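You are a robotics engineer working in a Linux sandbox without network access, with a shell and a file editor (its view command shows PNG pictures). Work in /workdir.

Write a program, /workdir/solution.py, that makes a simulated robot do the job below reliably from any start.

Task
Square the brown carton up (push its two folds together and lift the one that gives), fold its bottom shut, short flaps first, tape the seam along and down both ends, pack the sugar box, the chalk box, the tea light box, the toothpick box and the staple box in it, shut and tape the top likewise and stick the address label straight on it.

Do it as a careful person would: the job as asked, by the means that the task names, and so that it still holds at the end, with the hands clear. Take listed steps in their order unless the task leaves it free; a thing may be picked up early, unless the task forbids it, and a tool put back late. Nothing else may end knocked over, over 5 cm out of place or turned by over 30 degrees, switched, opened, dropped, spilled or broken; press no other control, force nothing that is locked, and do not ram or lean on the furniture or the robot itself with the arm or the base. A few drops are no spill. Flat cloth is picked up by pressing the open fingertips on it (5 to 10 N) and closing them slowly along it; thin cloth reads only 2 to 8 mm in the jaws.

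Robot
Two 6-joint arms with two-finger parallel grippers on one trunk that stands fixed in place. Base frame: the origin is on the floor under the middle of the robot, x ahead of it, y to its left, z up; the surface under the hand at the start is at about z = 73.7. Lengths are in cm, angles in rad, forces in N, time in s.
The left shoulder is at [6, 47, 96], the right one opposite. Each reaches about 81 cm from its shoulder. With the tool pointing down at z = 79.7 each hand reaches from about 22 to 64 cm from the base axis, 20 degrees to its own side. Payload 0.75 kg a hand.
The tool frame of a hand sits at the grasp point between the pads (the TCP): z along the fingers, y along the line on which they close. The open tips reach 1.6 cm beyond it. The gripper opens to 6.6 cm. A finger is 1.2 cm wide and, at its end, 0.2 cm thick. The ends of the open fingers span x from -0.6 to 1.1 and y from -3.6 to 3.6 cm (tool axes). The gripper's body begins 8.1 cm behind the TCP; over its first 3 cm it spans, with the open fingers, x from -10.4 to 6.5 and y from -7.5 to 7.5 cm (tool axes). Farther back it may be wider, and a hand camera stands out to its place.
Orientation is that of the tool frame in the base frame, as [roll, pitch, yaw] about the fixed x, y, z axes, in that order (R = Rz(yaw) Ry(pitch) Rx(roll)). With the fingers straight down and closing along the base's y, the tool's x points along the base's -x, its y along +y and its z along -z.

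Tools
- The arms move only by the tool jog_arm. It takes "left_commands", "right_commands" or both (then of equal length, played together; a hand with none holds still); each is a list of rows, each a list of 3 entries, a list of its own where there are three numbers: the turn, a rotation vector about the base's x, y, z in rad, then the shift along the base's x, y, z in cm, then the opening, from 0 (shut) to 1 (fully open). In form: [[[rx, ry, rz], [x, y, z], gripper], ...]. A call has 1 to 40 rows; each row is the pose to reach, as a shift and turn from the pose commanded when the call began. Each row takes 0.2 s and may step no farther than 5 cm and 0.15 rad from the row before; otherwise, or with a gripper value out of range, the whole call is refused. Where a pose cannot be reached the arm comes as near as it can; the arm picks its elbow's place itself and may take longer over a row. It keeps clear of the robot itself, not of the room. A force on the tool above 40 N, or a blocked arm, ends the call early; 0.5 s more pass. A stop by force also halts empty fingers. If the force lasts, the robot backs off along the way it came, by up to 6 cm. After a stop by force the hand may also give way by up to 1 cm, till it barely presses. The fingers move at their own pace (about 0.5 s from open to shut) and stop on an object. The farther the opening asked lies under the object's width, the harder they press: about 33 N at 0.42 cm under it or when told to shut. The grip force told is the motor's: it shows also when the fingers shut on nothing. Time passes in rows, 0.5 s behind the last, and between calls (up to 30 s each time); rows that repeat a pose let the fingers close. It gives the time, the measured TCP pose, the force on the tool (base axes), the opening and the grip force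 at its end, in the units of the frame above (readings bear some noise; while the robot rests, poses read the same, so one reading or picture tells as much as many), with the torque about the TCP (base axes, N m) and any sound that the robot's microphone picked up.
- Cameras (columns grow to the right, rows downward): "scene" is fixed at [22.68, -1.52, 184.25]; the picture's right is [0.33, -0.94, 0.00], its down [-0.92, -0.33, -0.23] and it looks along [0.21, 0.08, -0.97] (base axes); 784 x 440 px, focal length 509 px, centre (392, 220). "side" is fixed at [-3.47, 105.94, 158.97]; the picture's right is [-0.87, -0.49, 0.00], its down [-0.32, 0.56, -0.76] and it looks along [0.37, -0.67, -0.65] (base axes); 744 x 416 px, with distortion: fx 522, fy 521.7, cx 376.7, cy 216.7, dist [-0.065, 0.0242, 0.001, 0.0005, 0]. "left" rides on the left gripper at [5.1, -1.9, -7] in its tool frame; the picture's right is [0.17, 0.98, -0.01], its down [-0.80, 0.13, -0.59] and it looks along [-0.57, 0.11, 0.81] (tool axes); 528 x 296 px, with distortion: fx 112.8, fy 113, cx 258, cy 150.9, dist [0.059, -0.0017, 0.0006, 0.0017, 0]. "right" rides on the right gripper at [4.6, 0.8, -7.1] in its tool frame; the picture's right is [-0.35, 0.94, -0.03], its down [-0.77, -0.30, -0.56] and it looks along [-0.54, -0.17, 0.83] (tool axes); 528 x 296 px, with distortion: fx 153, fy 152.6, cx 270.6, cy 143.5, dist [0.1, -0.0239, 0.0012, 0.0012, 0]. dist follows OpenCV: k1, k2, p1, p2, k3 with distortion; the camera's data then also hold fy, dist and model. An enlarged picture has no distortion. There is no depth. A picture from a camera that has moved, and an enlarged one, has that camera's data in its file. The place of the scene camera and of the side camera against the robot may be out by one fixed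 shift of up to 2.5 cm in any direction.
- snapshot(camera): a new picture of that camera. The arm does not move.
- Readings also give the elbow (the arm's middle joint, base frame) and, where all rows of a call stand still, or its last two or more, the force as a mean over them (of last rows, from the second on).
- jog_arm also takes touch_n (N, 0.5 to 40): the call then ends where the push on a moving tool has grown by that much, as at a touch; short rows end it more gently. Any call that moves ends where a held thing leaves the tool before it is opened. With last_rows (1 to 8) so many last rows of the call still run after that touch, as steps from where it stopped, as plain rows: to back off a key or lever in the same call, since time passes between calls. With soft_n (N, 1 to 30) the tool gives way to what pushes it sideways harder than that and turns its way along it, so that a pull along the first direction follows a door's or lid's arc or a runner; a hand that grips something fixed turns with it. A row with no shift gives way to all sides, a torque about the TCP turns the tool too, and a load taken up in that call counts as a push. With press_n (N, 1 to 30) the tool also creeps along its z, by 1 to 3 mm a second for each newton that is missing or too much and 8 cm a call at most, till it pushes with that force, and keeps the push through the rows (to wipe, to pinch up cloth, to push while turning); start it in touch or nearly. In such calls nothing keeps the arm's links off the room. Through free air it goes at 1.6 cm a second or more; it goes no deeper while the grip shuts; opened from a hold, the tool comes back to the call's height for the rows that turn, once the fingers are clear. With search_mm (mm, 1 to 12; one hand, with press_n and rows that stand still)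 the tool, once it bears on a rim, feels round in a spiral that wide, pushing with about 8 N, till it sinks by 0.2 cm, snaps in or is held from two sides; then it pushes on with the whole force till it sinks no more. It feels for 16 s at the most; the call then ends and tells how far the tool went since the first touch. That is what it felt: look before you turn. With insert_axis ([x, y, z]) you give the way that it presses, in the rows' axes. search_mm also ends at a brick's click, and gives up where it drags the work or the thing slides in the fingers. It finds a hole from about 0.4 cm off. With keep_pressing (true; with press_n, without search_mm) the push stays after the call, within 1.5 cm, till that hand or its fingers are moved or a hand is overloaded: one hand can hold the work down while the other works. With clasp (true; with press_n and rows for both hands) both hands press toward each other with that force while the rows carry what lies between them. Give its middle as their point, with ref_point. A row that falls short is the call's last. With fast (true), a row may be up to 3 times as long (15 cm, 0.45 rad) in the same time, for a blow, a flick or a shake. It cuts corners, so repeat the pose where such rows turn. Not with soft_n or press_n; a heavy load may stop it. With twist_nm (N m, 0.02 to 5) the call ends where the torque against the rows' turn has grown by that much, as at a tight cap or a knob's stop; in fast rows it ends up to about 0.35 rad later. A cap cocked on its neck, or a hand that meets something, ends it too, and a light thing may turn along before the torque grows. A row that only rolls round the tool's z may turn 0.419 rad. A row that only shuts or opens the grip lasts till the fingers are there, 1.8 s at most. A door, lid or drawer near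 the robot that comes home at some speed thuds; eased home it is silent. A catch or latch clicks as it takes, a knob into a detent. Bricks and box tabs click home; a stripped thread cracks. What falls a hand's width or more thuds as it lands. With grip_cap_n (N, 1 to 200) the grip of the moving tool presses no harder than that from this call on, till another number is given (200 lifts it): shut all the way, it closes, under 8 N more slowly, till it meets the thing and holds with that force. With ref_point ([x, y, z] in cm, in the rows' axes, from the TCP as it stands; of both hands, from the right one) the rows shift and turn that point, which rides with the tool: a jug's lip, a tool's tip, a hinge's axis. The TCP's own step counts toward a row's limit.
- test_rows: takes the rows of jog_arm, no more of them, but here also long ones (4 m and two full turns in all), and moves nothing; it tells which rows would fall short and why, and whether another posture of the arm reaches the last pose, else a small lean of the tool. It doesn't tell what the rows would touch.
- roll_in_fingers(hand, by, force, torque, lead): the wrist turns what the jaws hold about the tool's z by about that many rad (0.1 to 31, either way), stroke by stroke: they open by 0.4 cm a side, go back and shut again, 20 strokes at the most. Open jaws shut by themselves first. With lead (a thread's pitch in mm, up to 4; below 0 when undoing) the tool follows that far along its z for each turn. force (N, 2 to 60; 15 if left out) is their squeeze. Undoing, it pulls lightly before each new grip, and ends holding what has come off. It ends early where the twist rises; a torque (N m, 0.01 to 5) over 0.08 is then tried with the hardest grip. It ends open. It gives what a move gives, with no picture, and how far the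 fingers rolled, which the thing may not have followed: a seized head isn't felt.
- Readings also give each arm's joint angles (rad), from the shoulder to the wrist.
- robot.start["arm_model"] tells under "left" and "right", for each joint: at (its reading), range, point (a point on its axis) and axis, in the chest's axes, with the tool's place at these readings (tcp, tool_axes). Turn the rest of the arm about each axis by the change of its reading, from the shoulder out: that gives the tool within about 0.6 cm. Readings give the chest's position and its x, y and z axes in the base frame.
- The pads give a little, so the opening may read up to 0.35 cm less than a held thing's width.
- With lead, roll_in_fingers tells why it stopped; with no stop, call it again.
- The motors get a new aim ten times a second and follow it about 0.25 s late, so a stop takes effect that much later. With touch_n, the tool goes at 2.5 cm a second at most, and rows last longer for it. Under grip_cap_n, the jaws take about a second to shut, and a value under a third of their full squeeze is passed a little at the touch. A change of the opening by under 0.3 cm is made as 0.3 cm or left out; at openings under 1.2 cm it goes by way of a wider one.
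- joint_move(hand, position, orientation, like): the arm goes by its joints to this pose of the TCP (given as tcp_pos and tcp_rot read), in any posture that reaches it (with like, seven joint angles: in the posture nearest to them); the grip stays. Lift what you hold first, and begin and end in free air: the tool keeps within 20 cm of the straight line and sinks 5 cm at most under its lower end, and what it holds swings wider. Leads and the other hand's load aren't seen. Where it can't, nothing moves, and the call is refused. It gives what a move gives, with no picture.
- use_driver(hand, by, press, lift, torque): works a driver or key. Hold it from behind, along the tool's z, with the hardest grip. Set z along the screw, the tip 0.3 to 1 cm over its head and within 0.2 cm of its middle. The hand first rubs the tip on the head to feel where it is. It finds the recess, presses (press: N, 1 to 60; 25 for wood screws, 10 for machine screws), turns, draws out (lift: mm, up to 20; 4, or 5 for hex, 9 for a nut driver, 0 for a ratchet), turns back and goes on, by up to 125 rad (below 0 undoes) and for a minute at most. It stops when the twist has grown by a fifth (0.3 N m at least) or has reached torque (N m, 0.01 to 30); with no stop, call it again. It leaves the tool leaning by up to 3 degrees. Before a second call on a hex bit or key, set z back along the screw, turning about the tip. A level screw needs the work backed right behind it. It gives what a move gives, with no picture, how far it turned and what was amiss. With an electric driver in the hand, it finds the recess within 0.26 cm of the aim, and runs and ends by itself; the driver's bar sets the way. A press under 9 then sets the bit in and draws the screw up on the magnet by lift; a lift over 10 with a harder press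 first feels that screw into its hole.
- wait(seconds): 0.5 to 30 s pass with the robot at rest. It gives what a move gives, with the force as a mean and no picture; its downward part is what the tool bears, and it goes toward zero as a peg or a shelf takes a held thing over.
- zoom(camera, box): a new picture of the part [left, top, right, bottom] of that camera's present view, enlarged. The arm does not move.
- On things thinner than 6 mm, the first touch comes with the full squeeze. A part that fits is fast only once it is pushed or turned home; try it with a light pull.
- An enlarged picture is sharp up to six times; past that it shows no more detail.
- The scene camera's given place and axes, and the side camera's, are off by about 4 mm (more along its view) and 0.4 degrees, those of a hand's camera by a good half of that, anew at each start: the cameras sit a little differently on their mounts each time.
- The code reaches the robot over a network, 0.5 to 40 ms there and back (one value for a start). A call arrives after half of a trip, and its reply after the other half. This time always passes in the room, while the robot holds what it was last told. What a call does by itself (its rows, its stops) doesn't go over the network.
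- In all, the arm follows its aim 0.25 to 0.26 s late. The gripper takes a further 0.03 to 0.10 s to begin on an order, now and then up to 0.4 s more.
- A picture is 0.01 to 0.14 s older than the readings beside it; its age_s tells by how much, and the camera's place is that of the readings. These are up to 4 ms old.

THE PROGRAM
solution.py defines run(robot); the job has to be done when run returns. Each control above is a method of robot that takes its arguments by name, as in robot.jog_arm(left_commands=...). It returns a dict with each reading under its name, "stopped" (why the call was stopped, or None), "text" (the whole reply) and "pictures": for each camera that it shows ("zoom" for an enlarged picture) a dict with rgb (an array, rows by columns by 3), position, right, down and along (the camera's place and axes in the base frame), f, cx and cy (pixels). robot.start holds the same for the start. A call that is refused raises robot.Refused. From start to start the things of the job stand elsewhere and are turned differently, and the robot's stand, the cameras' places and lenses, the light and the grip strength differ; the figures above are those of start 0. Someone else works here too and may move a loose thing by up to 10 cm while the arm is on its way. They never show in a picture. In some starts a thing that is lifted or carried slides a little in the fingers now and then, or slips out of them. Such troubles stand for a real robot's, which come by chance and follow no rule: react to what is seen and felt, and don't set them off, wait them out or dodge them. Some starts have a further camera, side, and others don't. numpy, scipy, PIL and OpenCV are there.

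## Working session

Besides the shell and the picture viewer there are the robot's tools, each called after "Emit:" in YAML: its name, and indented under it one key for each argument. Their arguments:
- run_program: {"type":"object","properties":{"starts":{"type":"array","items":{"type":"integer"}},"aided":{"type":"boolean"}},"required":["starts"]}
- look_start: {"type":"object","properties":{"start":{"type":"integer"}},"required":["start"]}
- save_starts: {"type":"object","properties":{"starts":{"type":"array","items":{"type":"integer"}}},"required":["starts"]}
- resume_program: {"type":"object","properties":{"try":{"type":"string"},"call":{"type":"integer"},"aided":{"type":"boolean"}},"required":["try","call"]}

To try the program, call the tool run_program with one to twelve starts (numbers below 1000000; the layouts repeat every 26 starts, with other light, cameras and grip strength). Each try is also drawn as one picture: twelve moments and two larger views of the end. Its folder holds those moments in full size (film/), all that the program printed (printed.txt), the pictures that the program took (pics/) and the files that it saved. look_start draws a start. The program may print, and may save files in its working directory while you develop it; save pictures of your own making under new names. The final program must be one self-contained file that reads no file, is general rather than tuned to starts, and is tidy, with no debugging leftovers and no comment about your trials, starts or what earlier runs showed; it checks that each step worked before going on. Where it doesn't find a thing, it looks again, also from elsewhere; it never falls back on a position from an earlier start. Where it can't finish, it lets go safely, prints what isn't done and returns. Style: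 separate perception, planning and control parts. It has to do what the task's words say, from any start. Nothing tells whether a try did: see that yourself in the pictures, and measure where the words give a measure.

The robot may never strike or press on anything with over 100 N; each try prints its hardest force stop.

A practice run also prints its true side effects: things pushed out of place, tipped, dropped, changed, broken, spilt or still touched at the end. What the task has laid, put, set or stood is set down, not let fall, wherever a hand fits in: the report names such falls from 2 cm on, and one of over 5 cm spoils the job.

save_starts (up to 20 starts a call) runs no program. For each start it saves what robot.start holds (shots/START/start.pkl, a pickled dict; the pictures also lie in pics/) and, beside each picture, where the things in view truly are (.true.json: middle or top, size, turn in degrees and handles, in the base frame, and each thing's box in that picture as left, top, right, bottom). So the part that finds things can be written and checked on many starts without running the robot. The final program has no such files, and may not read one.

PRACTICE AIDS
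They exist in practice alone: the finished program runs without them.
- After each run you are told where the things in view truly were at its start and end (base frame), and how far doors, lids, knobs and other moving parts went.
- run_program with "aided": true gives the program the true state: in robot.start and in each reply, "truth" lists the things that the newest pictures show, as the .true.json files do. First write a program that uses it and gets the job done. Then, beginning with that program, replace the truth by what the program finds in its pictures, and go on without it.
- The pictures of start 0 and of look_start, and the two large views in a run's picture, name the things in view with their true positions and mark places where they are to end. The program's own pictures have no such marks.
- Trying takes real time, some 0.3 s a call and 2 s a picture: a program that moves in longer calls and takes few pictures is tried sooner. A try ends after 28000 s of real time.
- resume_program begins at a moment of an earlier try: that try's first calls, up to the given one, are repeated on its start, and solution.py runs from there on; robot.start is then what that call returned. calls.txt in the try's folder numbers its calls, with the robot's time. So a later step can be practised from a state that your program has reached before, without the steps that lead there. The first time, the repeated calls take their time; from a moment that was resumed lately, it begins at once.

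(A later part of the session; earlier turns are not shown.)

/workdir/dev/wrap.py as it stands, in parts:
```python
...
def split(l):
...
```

Emit:
resume_program:
  try: "172_start1089"
  call: 92
  aided: true

```text
start 1089: the program ran to its end; ended at 284 s after 69 calls; force stops 0; side effects: none; picture: runs/173_start1089/film.png
truly, at the start (base frame, cm): brown carton middle [40.2, 1.5, 74.8], turned -69.0 degrees; sugar box middle [51.8, 28.9, 76.4], turned 20.0 degrees; brown carton inside top [36.1, -0.1, 82.5], turned -69.0 degrees; chalk box middle [55.3, 43.5, 75.7], turned 96.0 degrees; tea light box middle [36.0, 27.8, 76.3], turned 124.0 degrees; toothpick box middle [34.4, 37.9, 76.3], turned -155.0 degrees; staple box middle [39.8, 18.3, 75.9], turned 49.0 degrees; address label middle [60.8, -46.9, 82.1], turned -41.0 degrees; brown carton left bottom flap middle [31.2, 1.3, 75.5], turned to 0.0 degrees (shut 90.0, open 0.0); brown carton front bottom flap middle [31.9, -1.6, 74.8], turned to 0.0 degrees (shut 90.0, open 0.0); brown carton left top flap middle [47.1, 7.3, 75.5], turned to 0.0 degrees (shut 90.0, open 0.0); brown carton back bottom flap middle [37.2, -15.7, 75.7], turned to 0.0 degrees (shut 90.0, open 0.0); brown carton left wall middle [39.2, 4.3, 75.5], turned to 2.0 degrees (shut 90.0, open 0.0); brown carton front top flap middle [48.6, 4.6, 74.8], turned to 0.0 degrees (shut 90.0, open 0.0); brown carton back wall middle [45.5, -12.5, 75.7], turned to 178.0 degrees (shut 90.0, open 0.0); brown carton right wall middle [46.6, -15.4, 75.1], turned to 2.0 degrees (shut 90.0, open 0.0)
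truly, at the end (base frame, cm): brown carton middle [40.2, 1.5, 74.8], turned -69.0 degrees; sugar box middle [51.8, 28.9, 76.4], turned 20.0 degrees; brown carton inside top [36.1, -0.1, 82.5], turned -69.0 degrees; chalk box middle [55.3, 43.5, 75.7], turned 96.0 degrees; tea light box middle [36.0, 27.8, 76.3], turned 124.0 degrees; toothpick box middle [34.4, 37.9, 76.3], turned -155.0 degrees; staple box middle [39.8, 18.3, 75.9], turned 49.0 degrees; address label middle [60.8, -46.9, 82.1], turned -41.0 degrees
truly, parts that move: brown carton left bottom flap turns from 90 (shut) to 0 (open) degrees: 0 at the start, 0 to 0 on the way, 0 at the end; brown carton front bottom flap turns from 90 (shut) to 0 (open) degrees: 0 at the start, 0 to 0 on the way, 0 at the end; brown carton left top flap turns from 90 (shut) to 0 (open) degrees: 0 at the start, 0 to 0 on the way, 0 at the end; brown carton back bottom flap turns from 90 (shut) to 0 (open) degrees: 0 at the start, 0 to 0 on the way, 0 at the end; brown carton left wall turns from 90 (shut) to 0 (open) degrees: 2 at the start, 2 to 2 on the way, 2 at the end; brown carton front top flap turns from 90 (shut) to 0 (open) degrees: 0 at the start, 0 to 0 on the way, 0 at the end; brown carton back wall turns from 90 (shut) to 0 (open) degrees: 178 at the start, 178 to 178 on the way, 178 at the end; brown carton right wall turns from 90 (shut) to 0 (open) degrees: 2 at the start, 2 to 2 on the way, 2 at the end
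```

Emit:
resume_program:
  try: "172_start1103"
  call: 92
  aided: true

```text
start 1103: the program ran to its end; ended at 268 s after 47 calls; force stops 0; side effects: none; picture: runs/174_start1103/film.png
truly, at the start (base frame, cm): brown carton middle [42.0, 7.6, 74.3], turned -97.0 degrees; sugar box middle [54.4, 48.4, 76.0], turned -65.0 degrees; brown carton inside top [37.6, 8.1, 82.0], turned -97.0 degrees; chalk box middle [47.6, 29.0, 75.3], turned -57.0 degrees; tea light box middle [63.1, 10.0, 75.9], turned 108.0 degrees; toothpick box middle [38.4, 37.5, 75.9], turned 22.0 degrees; staple box middle [61.8, 30.2, 75.5], turned 144.0 degrees; address label middle [53.1, -44.1, 81.7], turned -101.0 degrees; brown carton back bottom flap middle [31.4, -6.2, 75.3], turned to 0.0 degrees (shut 90.0, open 0.0); brown carton left wall middle [42.4, 10.6, 75.0], turned to 2.0 degrees (shut 90.0, open 0.0); brown carton back wall middle [40.2, -7.3, 75.3], turned to 178.0 degrees (shut 90.0, open 0.0); brown carton left top flap middle [50.8, 9.5, 75.0], turned to 0.0 degrees (shut 90.0, open 0.0); brown carton left bottom flap middle [33.9, 11.6, 75.0], turned to 0.0 degrees (shut 90.0, open 0.0); brown carton front bottom flap middle [33.2, 8.6, 74.3], turned to 0.0 degrees (shut 90.0, open 0.0); brown carton front top flap middle [50.8, 6.5, 74.3], turned to 0.0 degrees (shut 90.0, open 0.0); brown carton back top flap middle [49.0, -8.4, 75.3], turned to 0.0 degrees (shut 90.0, open 0.0)
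truly, at the end (base frame, cm): brown carton middle [42.0, 7.6, 74.3], turned -97.0 degrees; sugar box middle [54.4, 48.4, 76.0], turned -65.0 degrees; brown carton inside top [37.6, 8.1, 82.0], turned -97.0 degrees; chalk box middle [47.6, 29.0, 75.3], turned -57.0 degrees; tea light box middle [63.1, 10.0, 75.9], turned 108.0 degrees; toothpick box middle [38.4, 37.5, 75.9], turned 22.0 degrees; staple box middle [61.8, 30.2, 75.5], turned 144.0 degrees; address label middle [53.1, -44.1, 81.7], turned -101.0 degrees
truly, parts that move: brown carton back bottom flap turns from 90 (shut) to 0 (open) degrees: 0 at the start, 0 to 0 on the way, 0 at the end; brown carton left wall turns from 90 (shut) to 0 (open) degrees: 2 at the start, 2 to 2 on the way, 2 at the end; brown carton back wall turns from 90 (shut) to 0 (open) degrees: 178 at the start, 178 to 178 on the way, 178 at the end; brown carton left top flap turns from 90 (shut) to 0 (open) degrees: 0 at the start, 0 to 0 on the way, 0 at the end; brown carton left bottom flap turns from 90 (shut) to 0 (open) degrees: 0 at the start, 0 to 0 on the way, 0 at the end; brown carton front bottom flap turns from 90 (shut) to 0 (open) degrees: 0 at the start, 0 to 0 on the way, 0 at the end; brown carton front top flap turns from 90 (shut) to 0 (open) degrees: 0 at the start, 0 to 0 on the way, 0 at the end; brown carton back top flap turns from 90 (shut) to 0 (open) degrees: 0 at the start, 0 to 0 on the way, 0 at the end
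```

```bash
cd /workdir; for d in runs/17[34]_*; do echo $d; ls $d | head -20 | tr '\n' ' '; grep -v "^#" $d/log.txt | tail -12 | cut -c1-220; done
```

```text
runs/173_start1089
calls.txt film film.png log.txt p0079.pkl p0094.pkl p0100.pkl p0120.pkl p0140.pkl pics printed.txt solution.py v0079_fall.png v0094_fall.png v0100_fall.png v0120_fall.png v0140_fall.png /workdir/runs/172_start1089/ck_72.pkl 0.0
SEEN#79 (270, array([ -6.2, -11.1,   1.7]), 95) true [56.6, -26.7, 77.5] -4.0 tilt 0 h 3.2
SEEN#94 None true [54.1, -33.2, 77.5] 40.0 tilt 0 h 3.2
OK [ 54.9 -32.7  77.2] 40.4
SEEN#100 None true [54.1, -33.2, 77.5] 40.0 tilt 0 h 3.2
SEEN#120 None true [56.8, -29.6, 77.5] 18.0 tilt 0 h 3.2
SEEN#140 None true [56.6, -28.4, 77.5] 8.0 tilt 0 h 3.2
HOME
runs/174_start1103
calls.txt film film.png log.txt p0077.pkl p0096.pkl p0102.pkl p0116.pkl pics printed.txt solution.py v0077_fall.png v0096_fall.png v0102_fall.png v0116_fall.png /workdir/runs/172_start1103/ck_70.pkl 0.0
SEEN#77 (90, array([ -5.3, -24.8,   1.5]), 37) true [43.8, -26.3, 77.1] 23.0 tilt 0 h 3.2
  !78  right hand out of reach, approached as far as the arm can: row 24 (row 24: joint 4 at its end (1 is at the shoulder); short by 1.8 cm and 0.105 rad) [1.43, -0.21, 1.75, 0.0, 1.61, -0.14] [-1.12, 0.05, 2.05, -3.05,
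SEEN#96 None true [33.4, -50.6, 77.1] 94.0 tilt 0 h 3.2
OK [ 33.2 -50.5  76.8] 94.4
SEEN#102 None true [33.4, -50.6, 77.1] 94.0 tilt 0 h 3.2
SEEN#116 None true [44.1, -26.4, 77.1] 25.0 tilt 0 h 3.2
HOME
```

```bash
cd /workdir && dev/final.sh && cp solution.py dev/solution_run175.py && grep -nE "truth|open\(|pickle|import |start [0-9]|trial|run [0-9]" solution.py; sed -n 1,30p solution.py
```

```text
unused []
2876 lines; over 140: 0 max 135 ; 3 blank lines: 0 ; short gaps: ['def hand_points']
6:import re
7:from contextlib import suppress
8:from functools import lru_cache, partial
9:from itertools import chain, cycle, islice, product
11:import cv2
12:import numpy as np
13:from scipy import ndimage, optimize
14:from scipy.spatial.transform import Rotation
502:        def misses(trial):
503:            return np.concatenate([miss(model(*trial)) for miss, model in traces])
505:        def costs(trial):
506:            miss = misses(trial) / (0.3 * reach)
507:            return np.concatenate([np.sign(miss) * np.sqrt(np.log1p(miss ** 2)), 2 * trial / spread])
"""Squares up a flat carton, folds and tapes its bottom, packs five boxes in it, folds and tapes its top and labels it.

Lengths are in cm and forces in N. Joint angles are in rad, all other angles in degrees.
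A pose is a 4 x 4 matrix, and a solid is an array of the corners of a convex body.
"""
import re
from contextlib import suppress
from functools import lru_cache, partial
from itertools import chain, cycle, islice, product

import cv2
import numpy as np
from scipy import ndimage, optimize
from scipy.spatial.transform import Rotation

# ====================================================================================================
# Geometry
# ====================================================================================================

X, Y, Z = np.eye(3)
HANDS = ("left", "right")
SIDE = {"left": 1, "right": -1}


class Halt(Exception):
    """A step has failed."""


def both(each):
    return {hand: each(hand) for hand in HANDS}
```

Emit:
run_program:
  starts: [1112,1113,1114,1115,1116,1117,1118,1119,1120,1121,1122,1123]

```text
start 1112: the program ran to its end; ended at 1775 s after 799 calls; force stops 0; side effects: none; picture: runs/175_start1112/film.png
truly, at the start (base frame, cm): sugar box middle [38.0, 50.4, 76.5], turned -142.0 degrees; brown carton inside top [45.8, 9.1, 82.5], turned -98.0 degrees; chalk box middle [41.9, 31.8, 75.8], turned 102.0 degrees; tea light box middle [28.9, 39.5, 76.4], turned 112.0 degrees; toothpick box middle [33.4, 25.0, 76.4], turned -47.0 degrees; staple box middle [55.8, 31.7, 76.0], turned 176.0 degrees; address label middle [56.1, -40.7, 82.2], turned -100.0 degrees; brown carton back bottom flap middle [39.3, -5.1, 75.8], turned to 0.0 degrees (shut 90.0, open 0.0); brown carton front bottom flap middle [41.4, 9.7, 74.9], turned to 0.0 degrees (shut 90.0, open 0.0); brown carton left bottom flap middle [42.2, 12.6, 75.5], turned to 0.0 degrees (shut 90.0, open 0.0); brown carton back wall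 middle [48.0, -6.4, 75.8], turned to 178.0 degrees (shut 90.0, open 0.0); brown carton right wall middle [47.6, -9.4, 75.1], turned to 2.0 degrees (shut 90.0, open 0.0); brown carton left wall middle [50.6, 11.4, 75.5], turned to 2.0 degrees (shut 90.0, open 0.0); brown carton back top flap middle [56.8, -7.7, 75.8], turned to 0.0 degrees (shut 90.0, open 0.0); brown carton front top flap middle [59.0, 7.2, 74.9], turned to 0.0 degrees (shut 90.0, open 0.0); brown carton left top flap middle [59.0, 10.2, 75.5], turned to 0.0 degrees (shut 90.0, open 0.0)
truly, at the end (base frame, cm): sugar box middle [40.6, 4.5, 76.8], turned 52.0 degrees; brown carton inside top [40.7, 4.3, 75.5], turned -39.0 degrees; chalk box middle [40.4, 4.1, 79.7], turned 52.0 degrees; tea light box middle [45.6, -0.3, 77.1], turned 52.0 degrees; toothpick box middle [34.1, 8.3, 77.1], turned -128.0 degrees; staple box middle [43.1, 5.7, 82.1], turned 53.0 degrees; address label middle [39.1, 1.6, 85.2], turned 52.0 degrees
truly, parts that move: brown carton back bottom flap turns from 90 (shut) to 0 (open) degrees: 0 at the start, -0.3 to 90.3 on the way, 90 at the end; brown carton front bottom flap turns from 90 (shut) to 0 (open) degrees: 0 at the start, 0 to 90.3 on the way, 90 at the end; brown carton left bottom flap turns from 90 (shut) to 0 (open) degrees: 0 at the start, -14.1 to 130.1 on the way, 89.7 at the end; brown carton back wall turns from 90 (shut) to 0 (open) degrees: 178 at the start, 45 to 178 on the way, 90.7 at the end; brown carton right wall turns from 90 (shut) to 0 (open) degrees: 2 at the start, 2 to 135 on the way, 89.3 at the end; brown carton left wall turns from 90 (shut) to 0 (open) degrees: 2 at the start, 2 to 135 on the way, 89.3 at the end; brown carton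 back top flap turns from 90 (shut) to 0 (open) degrees: 0 at the start, -98.6 to 90.3 on the way, 90.2 at the end; brown carton front top flap turns from 90 (shut) to 0 (open) degrees: 0 at the start, -5 to 90.3 on the way, 90.2 at the end
Trying again: an arm fell short of its pose.
The carton is packed, taped and labelled.

start 1113: the simulator could not run this start; take another

start 1114: the program ran to its end; ended at 1713 s after 726 calls; force stops 0; side effects: none; picture: runs/175_start1114/film.png
truly, at the start (base frame, cm): brown carton middle [37.1, 4.3, 73.4], turned -76.0 degrees; sugar box middle [42.3, 31.5, 75.0], turned -23.0 degrees; brown carton inside top [32.8, 3.2, 81.1], turned -76.0 degrees; chalk box middle [64.1, 15.5, 74.3], turned -27.0 degrees; tea light box middle [61.7, 30.0, 74.9], turned 170.0 degrees; toothpick box middle [49.1, 45.1, 74.9], turned 127.0 degrees; staple box middle [28.4, 32.4, 74.5], turned 71.0 degrees; address label middle [35.9, -42.1, 80.7], turned -86.0 degrees; brown carton back bottom flap middle [32.2, -12.4, 74.3], turned to 0.1 degrees (shut 90.0, open 0.0); brown carton back wall middle [40.8, -10.2, 74.3], turned to 178.0 degrees (shut 90.0, open 0.0); brown carton front bottom flap middle [28.5, 2.1, 73.4], turned to 0.0 degrees (shut 90.0, open 0.0); brown carton back top flap middle [49.4, -8.0, 74.3], turned to 0.0 degrees (shut 90.0, open 0.0); brown carton left bottom flap middle [28.1, 5.1, 74.1], turned to 0.0 degrees (shut 90.0, open 0.0); brown carton left wall middle [36.3, 7.3, 74.1], turned to 2.0 degrees (shut 90.0, open 0.0); red tape gun middle [41.4, -25.5, 76.1], turned -21.0 degrees; brown carton front top flap middle [45.7, 6.5, 73.4], turned to 0.0 degrees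 (shut 90.0, open 0.0)
truly, at the end (base frame, cm): brown carton middle [45.8, 9.5, 78.4], turned -37.0 degrees; sugar box middle [40.5, 3.1, 75.3], turned -126.0 degrees; brown carton inside top [41.2, 3.4, 74.0], turned -37.0 degrees; chalk box middle [40.8, 3.5, 78.2], turned -126.0 degrees; tea light box middle [45.7, -1.0, 75.6], turned 54.0 degrees; toothpick box middle [33.9, 7.3, 75.6], turned 52.0 degrees; staple box middle [41.7, 4.7, 80.6], turned 53.0 degrees; address label middle [39.3, 0.8, 83.7], turned 54.0 degrees
truly, parts that move: brown carton back bottom flap turns from 90 (shut) to 0 (open) degrees: 0.1 at the start, -0.8 to 90.3 on the way, 90 at the end; brown carton back wall turns from 90 (shut) to 0 (open) degrees: 178 at the start, 45 to 178 on the way, 89.3 at the end; brown carton front bottom flap turns from 90 (shut) to 0 (open) degrees: 0 at the start, -0.1 to 90.3 on the way, 90 at the end; brown carton back top flap turns from 90 (shut) to 0 (open) degrees: 0 at the start, -97.4 to 90.3 on the way, 90.3 at the end; brown carton left bottom flap turns from 90 (shut) to 0 (open) degrees: 0 at the start, -14.8 to 128.4 on the way, 89.7 at the end; brown carton left wall turns from 90 (shut) to 0 (open) degrees: 2 at the start, 2 to 135 on the way, 90.7 at the end; brown carton front top flap turns from 90 (shut) to 0 (open) degrees: 0 at the start, -4.7 to 90.3 on the way, 90.2 at the end; brown carton left top flap turns from 90 (shut) to 0 (open) degrees: 0 at the start, -13.7 to 128.7 on the way, 90 at the end
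Trying again: the fingers missed the tape gun.
The carton is packed, taped and labelled.

start 1115: the program ran to its end; ended at 1637 s after 718 calls; force stops 0; side effects: none; picture: runs/175_start1115/film.png
truly, at the start (base frame, cm): sugar box middle [45.8, 32.7, 75.2], turned 20.0 degrees; brown carton inside top [30.1, 3.7, 81.3], turned -69.0 degrees; chalk box middle [49.3, 47.3, 74.5], turned 96.0 degrees; tea light box middle [30.0, 31.5, 75.1], turned 124.0 degrees; toothpick box middle [28.4, 41.7, 75.1], turned -155.0 degrees; staple box middle [33.8, 22.1, 74.7], turned 49.0 degrees; address label middle [54.8, -43.1, 81.0], turned -41.0 degrees; brown carton left bottom flap middle [25.3, 5.1, 74.3], turned to 0.0 degrees (shut 90.0, open 0.0); brown carton front bottom flap middle [26.0, 2.1, 73.6], turned to 0.0 degrees (shut 90.0, open 0.0); brown carton left wall middle [33.2, 8.1, 74.3], turned to 2.0 degrees (shut 90.0, open 0.0); brown carton back bottom flap middle [31.2, -11.9, 74.5], turned to 0.0 degrees (shut 90.0, open 0.0); brown carton back wall middle [39.6, -8.7, 74.5], turned to 178.0 degrees (shut 90.0, open 0.0); brown carton left top flap middle [41.2, 11.1, 74.3], turned to 0.0 degrees (shut 90.0, open 0.0); brown carton front top flap middle [42.6, 8.4, 73.6], turned to 0.0 degrees (shut 90.0, open 0.0); brown carton back top flap middle [47.9, -5.6, 74.5], turned to 0.0 degrees (shut 90.0, open 0.0); red tape gun middle [50.7, -22.9, 76.3], turned -4.0 degrees
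truly, at the end (base frame, cm): sugar box middle [40.1, 2.7, 75.6], turned -125.0 degrees; brown carton inside top [40.7, 3.2, 74.2], turned -37.0 degrees; chalk box middle [40.3, 2.8, 78.5], turned 54.0 degrees; tea light box middle [45.7, -1.3, 75.9], turned 57.0 degrees; toothpick box middle [33.4, 7.4, 75.9], turned 53.0 degrees; staple box middle [41.3, 4.3, 80.9], turned 54.0 degrees; address label middle [39.1, 0.4, 83.9], turned 52.0 degrees
truly, parts that move: brown carton left bottom flap turns from 90 (shut) to 0 (open) degrees: 0 at the start, -14.8 to 129 on the way, 89.7 at the end; brown carton front bottom flap turns from 90 (shut) to 0 (open) degrees: 0 at the start, 0 to 90.3 on the way, 90 at the end; brown carton left wall turns from 90 (shut) to 0 (open) degrees: 2 at the start, 2 to 135 on the way, 91.9 at the end; brown carton back bottom flap turns from 90 (shut) to 0 (open) degrees: 0 at the start, -0.1 to 90.3 on the way, 90 at the end; brown carton back wall turns from 90 (shut) to 0 (open) degrees: 178 at the start, 45 to 178 on the way, 88.1 at the end; brown carton left top flap turns from 90 (shut) to 0 (open) degrees: 0 at the start, -12.6 to 126 on the way, 90 at the end; brown carton front top flap turns from 90 (shut) to 0 (open) degrees: 0 at the start, -4.9 to 90.3 on the way, 90.2 at the end; brown carton back top flap turns from 90 (shut) to 0 (open) degrees: 0 at the start, -95.4 to 90.3 on the way, 90.3 at the end
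The carton is packed, taped and labelled.

start 1116: the program ran to its end; ended at 1644 s after 728 calls; force stops 0; side effects: none; picture: runs/175_start1116/film.png
truly, at the start (base frame, cm): brown carton middle [43.5, 6.8, 73.3], turned -85.0 degrees; sugar box middle [49.6, 48.1, 75.0], turned 167.0 degrees; brown carton inside top [39.1, 6.4, 81.0], turned -85.0 degrees; chalk box middle [64.7, 32.5, 74.3], turned -83.0 degrees; tea light box middle [49.2, 26.4, 74.9], turned -92.0 degrees; toothpick box middle [61.9, 15.2, 74.9], turned -70.0 degrees; staple box middle [39.0, 33.7, 74.5], turned -55.0 degrees; address label middle [41.2, -45.7, 80.7], turned -127.0 degrees; brown carton back bottom flap middle [36.0, -8.9, 74.2], turned to 0.0 degrees (shut 90.0, open 0.0); brown carton front bottom flap middle [34.7, 6.0, 73.3], turned to 0.0 degrees (shut 90.0, open 0.0); brown carton back wall middle [44.8, -8.2, 74.2], turned to 178.0 degrees (shut 90.0, open 0.0); brown carton left bottom flap middle [34.8, 9.0, 74.0], turned to 0.0 degrees (shut 90.0, open 0.0); brown carton left wall middle [43.3, 9.8, 74.0], turned to 2.0 degrees (shut 90.0, open 0.0); brown carton back top flap middle [53.7, -7.4, 74.2], turned to 0.0 degrees (shut 90.0, open 0.0); brown carton front top flap middle [52.4, 7.5, 73.3], turned to 0.0 degrees (shut 90.0, open 0.0); brown carton left top flap middle [51.7, 10.5, 74.0], turned to 0.0 degrees (shut 90.0, open 0.0)
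truly, at the end (base frame, cm): brown carton middle [44.4, 11.0, 78.4], turned -38.0 degrees; sugar box middle [38.9, 4.5, 75.3], turned 52.0 degrees; brown carton inside top [39.7, 4.9, 73.9], turned -38.0 degrees; chalk box middle [39.1, 4.6, 78.2], turned -127.0 degrees; tea light box middle [44.9, 0.0, 75.6], turned -127.0 degrees; toothpick box middle [33.1, 9.8, 75.6], turned -129.0 degrees; staple box middle [40.7, 6.6, 80.6], turned -127.0 degrees; address label middle [38.2, 2.2, 83.6], turned 52.0 degrees
truly, parts that move: brown carton back bottom flap turns from 90 (shut) to 0 (open) degrees: 0 at the start, -0.4 to 90.3 on the way, 90 at the end; brown carton front bottom flap turns from 90 (shut) to 0 (open) degrees: 0 at the start, -0.1 to 90.3 on the way, 90 at the end; brown carton back wall turns from 90 (shut) to 0 (open) degrees: 178 at the start, 45 to 178 on the way, 88.6 at the end; brown carton left bottom flap turns from 90 (shut) to 0 (open) degrees: 0 at the start, -13.2 to 125.7 on the way, 89.7 at the end; brown carton left wall turns from 90 (shut) to 0 (open) degrees: 2 at the start, 2 to 135 on the way, 91.4 at the end; brown carton back top flap turns from 90 (shut) to 0 (open) degrees: 0 at the start, -97.7 to 90.3 on the way, 90.3 at the end; brown carton front top flap turns from 90 (shut) to 0 (open) degrees: 0 at the start, -5.4 to 90.3 on the way, 90.2 at the end; brown carton left top flap turns from 90 (shut) to 0 (open) degrees: 0 at the start, -12.5 to 126.4 on the way, 90 at the end
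The carton is packed, taped and labelled.

start 1117: the program ran to its end; ended at 1658 s after 716 calls; force stops 0; side effects: none; picture: runs/175_start1117/film.png
truly, at the start (base frame, cm): brown carton middle [38.2, 11.3, 75.0], turned -86.0 degrees; sugar box middle [29.0, 32.9, 76.7], turned 89.0 degrees; brown carton inside top [33.7, 11.0, 82.7], turned -86.0 degrees; chalk box middle [41.4, 45.3, 76.0], turned -132.0 degrees; tea light box middle [42.6, 28.1, 76.6], turned -57.0 degrees; toothpick box middle [51.9, 40.7, 76.6], turned 73.0 degrees; staple box middle [55.2, 30.1, 76.2], turned -160.0 degrees; address label middle [55.3, -39.1, 82.4], turned -81.0 degrees; brown carton back wall middle [39.1, -3.7, 75.9], turned to 178.0 degrees (shut 90.0, open 0.0); brown carton back bottom flap middle [30.2, -4.2, 75.9], turned to 0.0 degrees (shut 90.0, open 0.0); brown carton back top flap middle [48.0, -3.1, 75.9], turned to 0.0 degrees (shut 90.0, open 0.0); brown carton front bottom flap middle [29.3, 10.8, 75.0], turned to 0.0 degrees (shut 90.0, open 0.0); red tape gun middle [41.7, -22.7, 77.8], turned 7.0 degrees; brown carton left wall middle [38.0, 14.3, 75.7], turned to 2.0 degrees (shut 90.0, open 0.0); brown carton left bottom flap middle [29.5, 13.8, 75.7], turned to 0.0 degrees (shut 90.0, open 0.0); brown carton front top flap middle [47.0, 11.9, 75.0], turned to 0.0 degrees (shut 90.0, open 0.0)
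truly, at the end (base frame, cm): brown carton middle [46.0, 9.4, 80.1], turned -38.0 degrees; sugar box middle [40.8, 3.6, 77.0], turned 53.0 degrees; brown carton inside top [41.3, 3.3, 75.6], turned -38.0 degrees; chalk box middle [41.1, 3.9, 79.9], turned 53.0 degrees; tea light box middle [45.6, -0.8, 77.3], turned -127.0 degrees; toothpick box middle [34.3, 8.0, 77.3], turned -130.0 degrees; staple box middle [41.9, 4.9, 82.3], turned 54.0 degrees; address label middle [39.4, 0.8, 85.4], turned 53.0 degrees
truly, parts that move: brown carton back wall turns from 90 (shut) to 0 (open) degrees: 178 at the start, 45 to 178 on the way, 87.7 at the end; brown carton back bottom flap turns from 90 (shut) to 0 (open) degrees: 0 at the start, -0.9 to 90.3 on the way, 90 at the end; brown carton back top flap turns from 90 (shut) to 0 (open) degrees: 0 at the start, -97.2 to 90.3 on the way, 90.3 at the end; brown carton front bottom flap turns from 90 (shut) to 0 (open) degrees: 0 at the start, 0 to 90.3 on the way, 90 at the end; brown carton left wall turns from 90 (shut) to 0 (open) degrees: 2 at the start, 2 to 135 on the way, 92.3 at the end; brown carton left bottom flap turns from 90 (shut) to 0 (open) degrees: 0 at the start, -15.2 to 128.3 on the way, 89.7 at the end; brown carton front top flap turns from 90 (shut) to 0 (open) degrees: 0 at the start, -5.2 to 90.3 on the way, 90.2 at the end; brown carton left top flap turns from 90 (shut) to 0 (open) degrees: 0 at the start, -13.6 to 128.7 on the way, 90 at the end
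The carton is packed, taped and labelled.

start 1118: the program ran to its end; ended at 1682 s after 750 calls; force stops 0; side effects: none; picture: runs/175_start1118/film.png
truly, at the start (base frame, cm): brown carton middle [38.5, 12.1, 74.9], turned -75.0 degrees; sugar box middle [33.9, 26.1, 76.6], turned 23.0 degrees; brown carton inside top [34.2, 10.9, 82.6], turned -75.0 degrees; chalk box middle [33.9, 38.5, 75.9], turned -164.0 degrees; tea light box middle [56.4, 30.6, 76.5], turned -141.0 degrees; toothpick box middle [51.7, 38.8, 76.5], turned 162.0 degrees; staple box middle [33.5, 50.5, 76.1], turned -70.0 degrees; address label middle [51.0, -40.3, 82.3], turned -72.0 degrees; brown carton back bottom flap middle [33.8, -4.7, 75.9], turned to 0.0 degrees (shut 90.0, open 0.0); brown carton front bottom flap middle [29.9, 9.8, 74.9], turned to 0.0 degrees (shut 90.0, open 0.0); brown carton left bottom flap middle [29.5, 12.8, 75.6], turned to 0.0 degrees (shut 90.0, open 0.0); brown carton back wall middle [42.3, -2.4, 75.9], turned to 178.0 degrees (shut 90.0, open 0.0); brown carton left wall middle [37.7, 15.0, 75.6], turned to 2.0 degrees (shut 90.0, open 0.0); brown carton right wall middle [43.1, -5.4, 75.2], turned to 2.0 degrees (shut 90.0, open 0.0); brown carton back top flap middle [50.9, -0.1, 75.9], turned to 0.0 degrees (shut 90.0, open 0.0); brown carton front top flap middle [47.1, 14.3, 74.9], turned to 0.0 degrees (shut 90.0, open 0.0)
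truly, at the end (base frame, cm): brown carton middle [45.2, 11.4, 80.0], turned -39.0 degrees; sugar box middle [39.6, 5.1, 76.9], turned 52.0 degrees; brown carton inside top [40.4, 5.5, 75.5], turned -39.0 degrees; chalk box middle [39.9, 5.2, 79.8], turned 52.0 degrees; tea light box middle [45.2, 0.7, 77.2], turned 52.0 degrees; toothpick box middle [33.1, 9.3, 77.2], turned 51.0 degrees; staple box middle [41.2, 6.6, 82.2], turned -128.0 degrees; address label middle [38.9, 2.7, 85.3], turned 51.0 degrees
truly, parts that move: brown carton back bottom flap turns from 90 (shut) to 0 (open) degrees: 0 at the start, -1.5 to 90.3 on the way, 90 at the end; brown carton front bottom flap turns from 90 (shut) to 0 (open) degrees: 0 at the start, 0 to 90.3 on the way, 90 at the end; brown carton left bottom flap turns from 90 (shut) to 0 (open) degrees: 0 at the start, -14.6 to 126.6 on the way, 89.7 at the end; brown carton back wall turns from 90 (shut) to 0 (open) degrees: 178 at the start, 45 to 178 on the way, 90.2 at the end; brown carton left wall turns from 90 (shut) to 0 (open) degrees: 2 at the start, 2 to 135 on the way, 89.8 at the end; brown carton right wall turns from 90 (shut) to 0 (open) degrees: 2 at the start, 2 to 135 on the way, 89.8 at the end; brown carton back top flap turns from 90 (shut) to 0 (open) degrees: 0 at the start, -98.9 to 90.3 on the way, 90.3 at the end; brown carton front top flap turns from 90 (shut) to 0 (open) degrees: 0 at the start, -4.8 to 90.3 on the way, 90.2 at the end
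The carton is packed, taped and labelled.

start 1119: the simulator could not run this start; take another

start 1120: the program ran to its end; ended at 1711 s after 783 calls; force stops 0; side effects: none; picture: runs/175_start1120/film.png
truly, at the start (base frame, cm): sugar box middle [57.4, 22.7, 76.2], turned -29.0 degrees; brown carton inside top [40.0, 6.9, 82.2], turned -78.0 degrees; chalk box middle [67.9, 23.0, 75.5], turned 72.0 degrees; tea light box middle [55.3, 46.7, 76.1], turned 65.0 degrees; toothpick box middle [37.2, 26.1, 76.1], turned -104.0 degrees; staple box middle [46.7, 38.3, 75.7], turned -4.0 degrees; address label middle [43.2, -46.7, 81.9], turned -93.0 degrees; brown carton back bottom flap middle [38.8, -8.7, 75.5], turned to 0.0 degrees (shut 90.0, open 0.0); brown carton front bottom flap middle [35.7, 6.0, 74.6], turned to 0.0 degrees (shut 90.0, open 0.0); brown carton left bottom flap middle [35.4, 9.0, 75.2], turned to 0.0 degrees (shut 90.0, open 0.0); brown carton left wall middle [43.7, 10.8, 75.2], turned to 2.0 degrees (shut 90.0, open 0.0); brown carton back wall middle [47.5, -6.8, 75.5], turned to 178.0 degrees (shut 90.0, open 0.0); brown carton left top flap middle [52.0, 12.6, 75.2], turned to 0.0 degrees (shut 90.0, open 0.0); red tape gun middle [40.2, -26.6, 77.3], turned 31.0 degrees; brown carton front top flap middle [53.0, 9.7, 74.6], turned to 0.0 degrees (shut 90.0, open 0.0); brown carton back top flap middle [56.2, -4.9, 75.5], turned to 0.0 degrees (shut 90.0, open 0.0)
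truly, at the end (base frame, cm): brown carton middle [45.2, 13.1, 79.6], turned -33.0 degrees; sugar box middle [39.8, 5.5, 76.5], turned -122.0 degrees; brown carton inside top [41.0, 6.6, 75.2], turned -33.0 degrees; chalk box middle [40.3, 6.1, 79.4], turned 58.0 degrees; tea light box middle [45.7, 1.9, 76.8], turned -128.0 degrees; toothpick box middle [33.6, 10.1, 76.8], turned -124.0 degrees; staple box middle [41.1, 7.5, 81.8], turned -121.0 degrees; address label middle [39.2, 4.0, 84.9], turned 58.0 degrees
truly, parts that move: brown carton back bottom flap turns from 90 (shut) to 0 (open) degrees: 0 at the start, -0.4 to 90.3 on the way, 90 at the end; brown carton front bottom flap turns from 90 (shut) to 0 (open) degrees: 0 at the start, -0.2 to 90.3 on the way, 90 at the end; brown carton left bottom flap turns from 90 (shut) to 0 (open) degrees: 0 at the start, -14.3 to 126.9 on the way, 89.7 at the end; brown carton left wall turns from 90 (shut) to 0 (open) degrees: 2 at the start, 2 to 135 on the way, 91.7 at the end; brown carton back wall turns from 90 (shut) to 0 (open) degrees: 178 at the start, 45 to 178 on the way, 88.3 at the end; brown carton left top flap turns from 90 (shut) to 0 (open) degrees: 0 at the start, -14 to 125.1 on the way, 90 at the end; brown carton front top flap turns from 90 (shut) to 0 (open) degrees: 0 at the start, -5.2 to 90.3 on the way, 90.2 at the end; brown carton back top flap turns from 90 (shut) to 0 (open) degrees: 0 at the start, -97.4 to 90.3 on the way, 90.3 at the end
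The carton is packed, taped and labelled.

start 1121: the simulator could not run this start; take another

start 1122: the program ran to its end; ended at 1674 s after 779 calls; force stops 0; side effects: none; picture: runs/175_start1122/film.png
truly, at the start (base frame, cm): brown carton middle [43.5, 4.4, 74.4], turned -100.0 degrees; sugar box middle [64.3, 37.9, 76.0], turned -1.0 degrees; brown carton inside top [39.1, 5.2, 82.1], turned -100.0 degrees; chalk box middle [62.9, 22.5, 75.3], turned -129.0 degrees; tea light box middle [39.7, 29.6, 75.9], turned 106.0 degrees; toothpick box middle [40.5, 40.7, 75.9], turned -96.0 degrees; staple box middle [51.6, 25.8, 75.5], turned -62.0 degrees; address label middle [29.8, -43.4, 81.7], turned -126.0 degrees; brown carton back bottom flap middle [32.2, -8.9, 75.3], turned to 0.0 degrees (shut 90.0, open 0.0); brown carton front bottom flap middle [34.7, 5.9, 74.4], turned to 0.0 degrees (shut 90.0, open 0.0); brown carton left bottom flap middle [35.6, 8.8, 75.0], turned to 0.0 degrees (shut 90.0, open 0.0); brown carton back wall middle [41.0, -10.4, 75.3], turned to 178.0 degrees (shut 90.0, open 0.0); brown carton left wall middle [44.0, 7.4, 75.0], turned to 2.0 degrees (shut 90.0, open 0.0); brown carton back top flap middle [49.8, -11.8, 75.3], turned to 0.0 degrees (shut 90.0, open 0.0); brown carton left top flap middle [52.4, 6.0, 75.0], turned to 0.0 degrees (shut 90.0, open 0.0); brown carton front top flap middle [52.3, 2.9, 74.4], turned to 0.0 degrees (shut 90.0, open 0.0)
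truly, at the end (base frame, cm): brown carton middle [45.1, 11.4, 79.4], turned -39.0 degrees; sugar box middle [39.6, 4.9, 76.4], turned -129.0 degrees; brown carton inside top [40.2, 5.5, 75.0], turned -39.0 degrees; chalk box middle [39.9, 5.3, 79.3], turned 51.0 degrees; tea light box middle [45.0, 1.0, 76.6], turned 53.0 degrees; toothpick box middle [33.6, 10.0, 76.6], turned -129.0 degrees; staple box middle [41.1, 6.9, 81.7], turned -128.0 degrees; address label middle [38.4, 2.9, 84.7], turned 50.0 degrees
truly, parts that move: brown carton back bottom flap turns from 90 (shut) to 0 (open) degrees: 0 at the start, 0 to 90.3 on the way, 90 at the end; brown carton front bottom flap turns from 90 (shut) to 0 (open) degrees: 0 at the start, 0 to 90.3 on the way, 90 at the end; brown carton left bottom flap turns from 90 (shut) to 0 (open) degrees: 0 at the start, -13.8 to 127.7 on the way, 89.7 at the end; brown carton back wall turns from 90 (shut) to 0 (open) degrees: 178 at the start, 45 to 178 on the way, 90.2 at the end; brown carton left wall turns from 90 (shut) to 0 (open) degrees: 2 at the start, 2 to 135 on the way, 89.8 at the end; brown carton back top flap turns from 90 (shut) to 0 (open) degrees: 0 at the start, -97.5 to 90.3 on the way, 90.3 at the end; brown carton left top flap turns from 90 (shut) to 0 (open) degrees: 0 at the start, -13.1 to 128.9 on the way, 90 at the end; brown carton front top flap turns from 90 (shut) to 0 (open) degrees: 0 at the start, -4.5 to 90.3 on the way, 90.2 at the end
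The carton is packed, taped and labelled.

start 1123: the program ran to its end; ended at 1804 s after 820 calls; force stops 0; side effects: none; picture: runs/175_start1123/film.png
truly, at the start (base frame, cm): brown carton middle [44.4, 4.8, 73.3], turned -79.0 degrees; sugar box middle [37.7, 21.6, 74.9], turned -52.0 degrees; brown carton inside top [40.0, 4.0, 80.9], turned -79.0 degrees; chalk box middle [61.8, 30.2, 74.2], turned -99.0 degrees; tea light box middle [37.8, 37.2, 74.8], turned -15.0 degrees; toothpick box middle [54.6, 28.4, 74.8], turned 81.0 degrees; staple box middle [59.2, 14.1, 74.4], turned 117.0 degrees; address label middle [37.5, -52.4, 80.6], turned -117.0 degrees; brown carton back bottom flap middle [38.5, -11.5, 74.2], turned to 0.0 degrees (shut 90.0, open 0.0); brown carton front bottom flap middle [35.7, 3.2, 73.3], turned to 0.0 degrees (shut 90.0, open 0.0); brown carton left bottom flap middle [35.5, 6.2, 73.9], turned to 0.0 degrees (shut 90.0, open 0.0); brown carton left top flap middle [52.2, 9.4, 73.9], turned to 0.0 degrees (shut 90.0, open 0.0); brown carton back wall middle [47.2, -9.9, 74.2], turned to 178.0 degrees (shut 90.0, open 0.0); brown carton left wall middle [43.9, 7.8, 73.9], turned to 2.0 degrees (shut 90.0, open 0.0); brown carton front top flap middle [53.1, 6.5, 73.3], turned to 0.0 degrees (shut 90.0, open 0.0); brown carton back top flap middle [55.9, -8.3, 74.2], turned to 0.0 degrees (shut 90.0, open 0.0)
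truly, at the end (base frame, cm): brown carton middle [45.4, 10.1, 78.3], turned -37.0 degrees; sugar box middle [40.7, 3.5, 75.2], turned -126.0 degrees; brown carton inside top [40.8, 3.9, 73.9], turned -37.0 degrees; chalk box middle [40.5, 3.3, 78.1], turned -126.0 degrees; tea light box middle [46.1, -0.7, 75.5], turned -124.0 degrees; toothpick box middle [33.7, 7.7, 75.5], turned 53.0 degrees; staple box middle [41.4, 4.6, 80.5], turned 54.0 degrees; address label middle [39.2, 1.3, 83.6], turned 53.0 degrees
truly, parts that move: brown carton back bottom flap turns from 90 (shut) to 0 (open) degrees: 0 at the start, -0.1 to 90.3 on the way, 90 at the end; brown carton front bottom flap turns from 90 (shut) to 0 (open) degrees: 0 at the start, 0 to 90.3 on the way, 90 at the end; brown carton left bottom flap turns from 90 (shut) to 0 (open) degrees: 0 at the start, -12.5 to 128.7 on the way, 89.7 at the end; brown carton left top flap turns from 90 (shut) to 0 (open) degrees: 0 at the start, -12.1 to 126.4 on the way, 90 at the end; brown carton back wall turns from 90 (shut) to 0 (open) degrees: 178 at the start, 45 to 178 on the way, 90.5 at the end; brown carton left wall turns from 90 (shut) to 0 (open) degrees: 2 at the start, 2 to 135 on the way, 89.5 at the end; brown carton front top flap turns from 90 (shut) to 0 (open) degrees: 0 at the start, -4.8 to 90.3 on the way, 90.2 at the end; brown carton back top flap turns from 90 (shut) to 0 (open) degrees: 0 at the start, -98 to 90.3 on the way, 90.3 at the end
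Trying again: stopped in row 3 (left hand): the held thing left the tool.
Trying again: stopped in row 8 (right hand): the held thing left the tool.
The carton is packed, taped and labelled.
```

```bash
cd /workdir && cmp solution.py dev/solution_run175.py && echo same; cat /tmp/a169.py; ls runs | grep 175; for s in 1113 1119 1121; do echo $s; ls runs/175_start$s 2>&1 | head; done
```

```text
same
import glob,json,numpy as np,cv2
from PIL import Image
ims=[]
for d in sorted(glob.glob('/workdir/runs/169_*')):
    best=None
    for f in sorted(glob.glob(d+'/pics/*_zoom.json'),key=lambda s:int(s.split('/')[-1].split('_')[0]))[-30:]:
        c=json.load(open(f))
        pos=np.array(c['position'])
        if pos[2]<130: continue
        im=np.array(Image.open(f[:-4]+'png').convert('RGB'))
        a=np.radians(52); U,V=np.meshgrid(np.arange(-13,13,.125),np.arange(17,-17,-.125))
        P=np.dstack([40.9+U*np.cos(a)-V*np.sin(a),4.4+U*np.sin(a)+V*np.cos(a),0*U+84.6])-pos
        s=P@np.array([c['right'],c['down'],c['along']]).T
        u=(c['cx']+c['f']*s[...,0]/s[...,2]).astype('f4'); v=(c['cy']+c['f']*s[...,1]/s[...,2]).astype('f4')
        o=cv2.remap(im,u,v,0)
        best=o if best is None else np.where(o.any(2,keepdims=True),o,best)
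    best=(255*(best/np.percentile(best,99.5)).clip(0,1)**.8).astype('u1'); cv2.putText(best,d[-4:],(3,14),0,.5,(255,255,0),1); ims.append(best)
Image.fromarray(np.vstack([np.hstack(ims[:6]),np.hstack(ims[6:])])).save('/workdir/view/ends169.png')
175_start1112
175_start1113
175_start1114
175_start1115
175_start1116
175_start1117
175_start1118
175_start1119
175_start1120
175_start1121
175_start1122
175_start1123
1113
pics
printed.txt
solution.py
1119
pics
printed.txt
solution.py
1121
pics
printed.txt
solution.py
```

```bash
cd /workdir; for s in 1113 1119 1121; do echo == $s; cat runs/175_start$s/printed.txt; ls runs/175_start$s/pics | wc -l; ls -lt --time-style=full-iso runs/175_start$s/pics | sed -n 2,3p; done; for s in 1112 1114 1115; do ls -lt --time-style=full-iso runs/175_start$s/pics | sed -n 2p; done; df -h /workdir /tmp; free -g; du -sh runs
```

```text
== 1113
214
-rw-r--r-- 1 agent agent    273 1970-01-01 00:00:00.000000000 +0000 000_left.json
-rw-r--r-- 1 agent agent 233463 1970-01-01 00:00:00.000000000 +0000 000_left.png
== 1119
Trying again: stopped in row 3 (left hand): the held thing left the tool.
242
-rw-r--r-- 1 agent agent    270 1970-01-01 00:00:00.000000000 +0000 000_left.json
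-rw-r--r-- 1 agent agent 209849 1970-01-01 00:00:00.000000000 +0000 000_left.png
== 1121
222
-rw-r--r-- 1 agent agent    276 1970-01-01 00:00:00.000000000 +0000 000_left.json
-rw-r--r-- 1 agent agent 195548 1970-01-01 00:00:00.000000000 +0000 000_left.png
-rw-r--r-- 1 agent agent    274 1970-01-01 00:00:00.000000000 +0000 000_left.json
-rw-r--r-- 1 agent agent    270 1970-01-01 00:00:00.000000000 +0000 000_left.json
-rw-r--r-- 1 agent agent    273 1970-01-01 00:00:00.000000000 +0000 000_left.json
Filesystem      Size  Used Avail Use% Mounted on
/dev/vda        252G   35G   47G  43% /
/dev/vda        252G   35G   47G  43% /
               total        used        free      shared  buff/cache   available
Mem:               3           0           3           0           0           3
Swap:              0           0           0
33G	runs
```

```bash
cd /workdir && sed -e "s/169_\*/175_*/; s/ends169/ends175/" -e "s/    best=None/    best=None\n    if not glob.glob(d+'\/film.png'): continue/" -e "s/np.hstack(ims\[:6\]),np.hstack(ims\[6:\])/np.hstack(ims[:5]),np.hstack(ims[5:]+[0*ims[0]])/" /tmp/a169.py > /tmp/a175.py && python3 /tmp/a175.py
```

```text
(no output)
```

View /workdir/view/ends175.png

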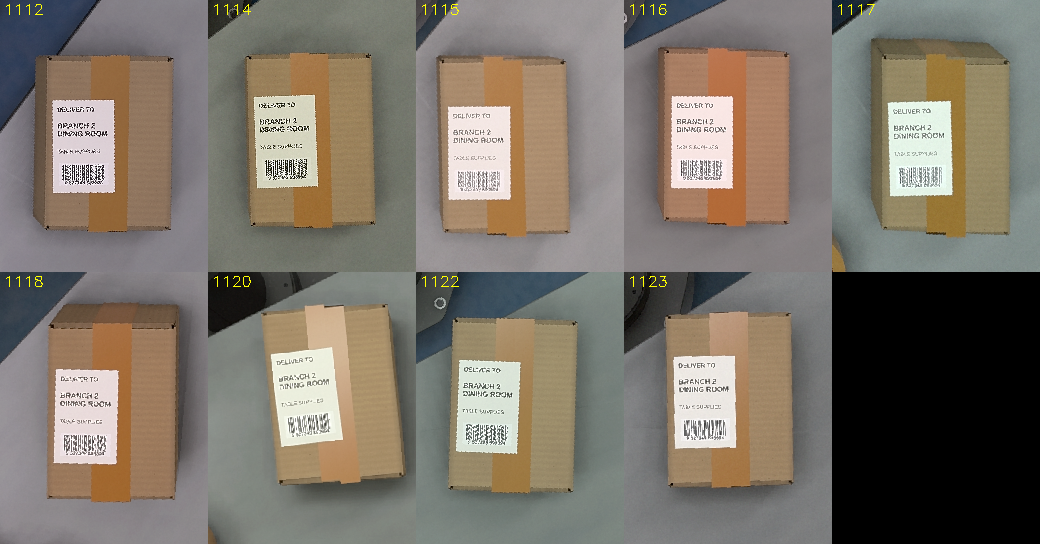

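```bash
cd /workdir; for s in 1113 1119 1121 1112 1115; do echo == $s $(ls runs/175_start$s/pics | wc -l); ls runs/175_start$s/pics | grep png | sort -n | tail -4 | tr '\n' ' '; echo; done; python3 - <<'E'
import glob,numpy as np
from PIL import Image
rows=[]
for s in (1113,1119,1121):
    F=sorted(glob.glob(f'/workdir/runs/175_start{s}/pics/*.png'),key=lambda s:int(s.split('/')[-1].split('_')[0]))[-3:]
    rows.append(np.hstack([np.array(Image.open(f).convert('RGB').resize((420,236))) for f in F]))
Image.fromarray(np.vstack(rows)).save('/workdir/view/cut175.png')
E
```

```text
== 1113 214
477_zoom.png 478_zoom.png 482_zoom.png 485_zoom.png 
== 1119 242
497_zoom.png 498_zoom.png 499_zoom.png 500_zoom.png 
== 1121 222
473_zoom.png 474_zoom.png 476_zoom.png 479_zoom.png 
== 1112 412
858_zoom.png 859_zoom.png 860_zoom.png 861_zoom.png 
== 1115 316
773_zoom.png 774_zoom.png 775_zoom.png 776_zoom.png 
```

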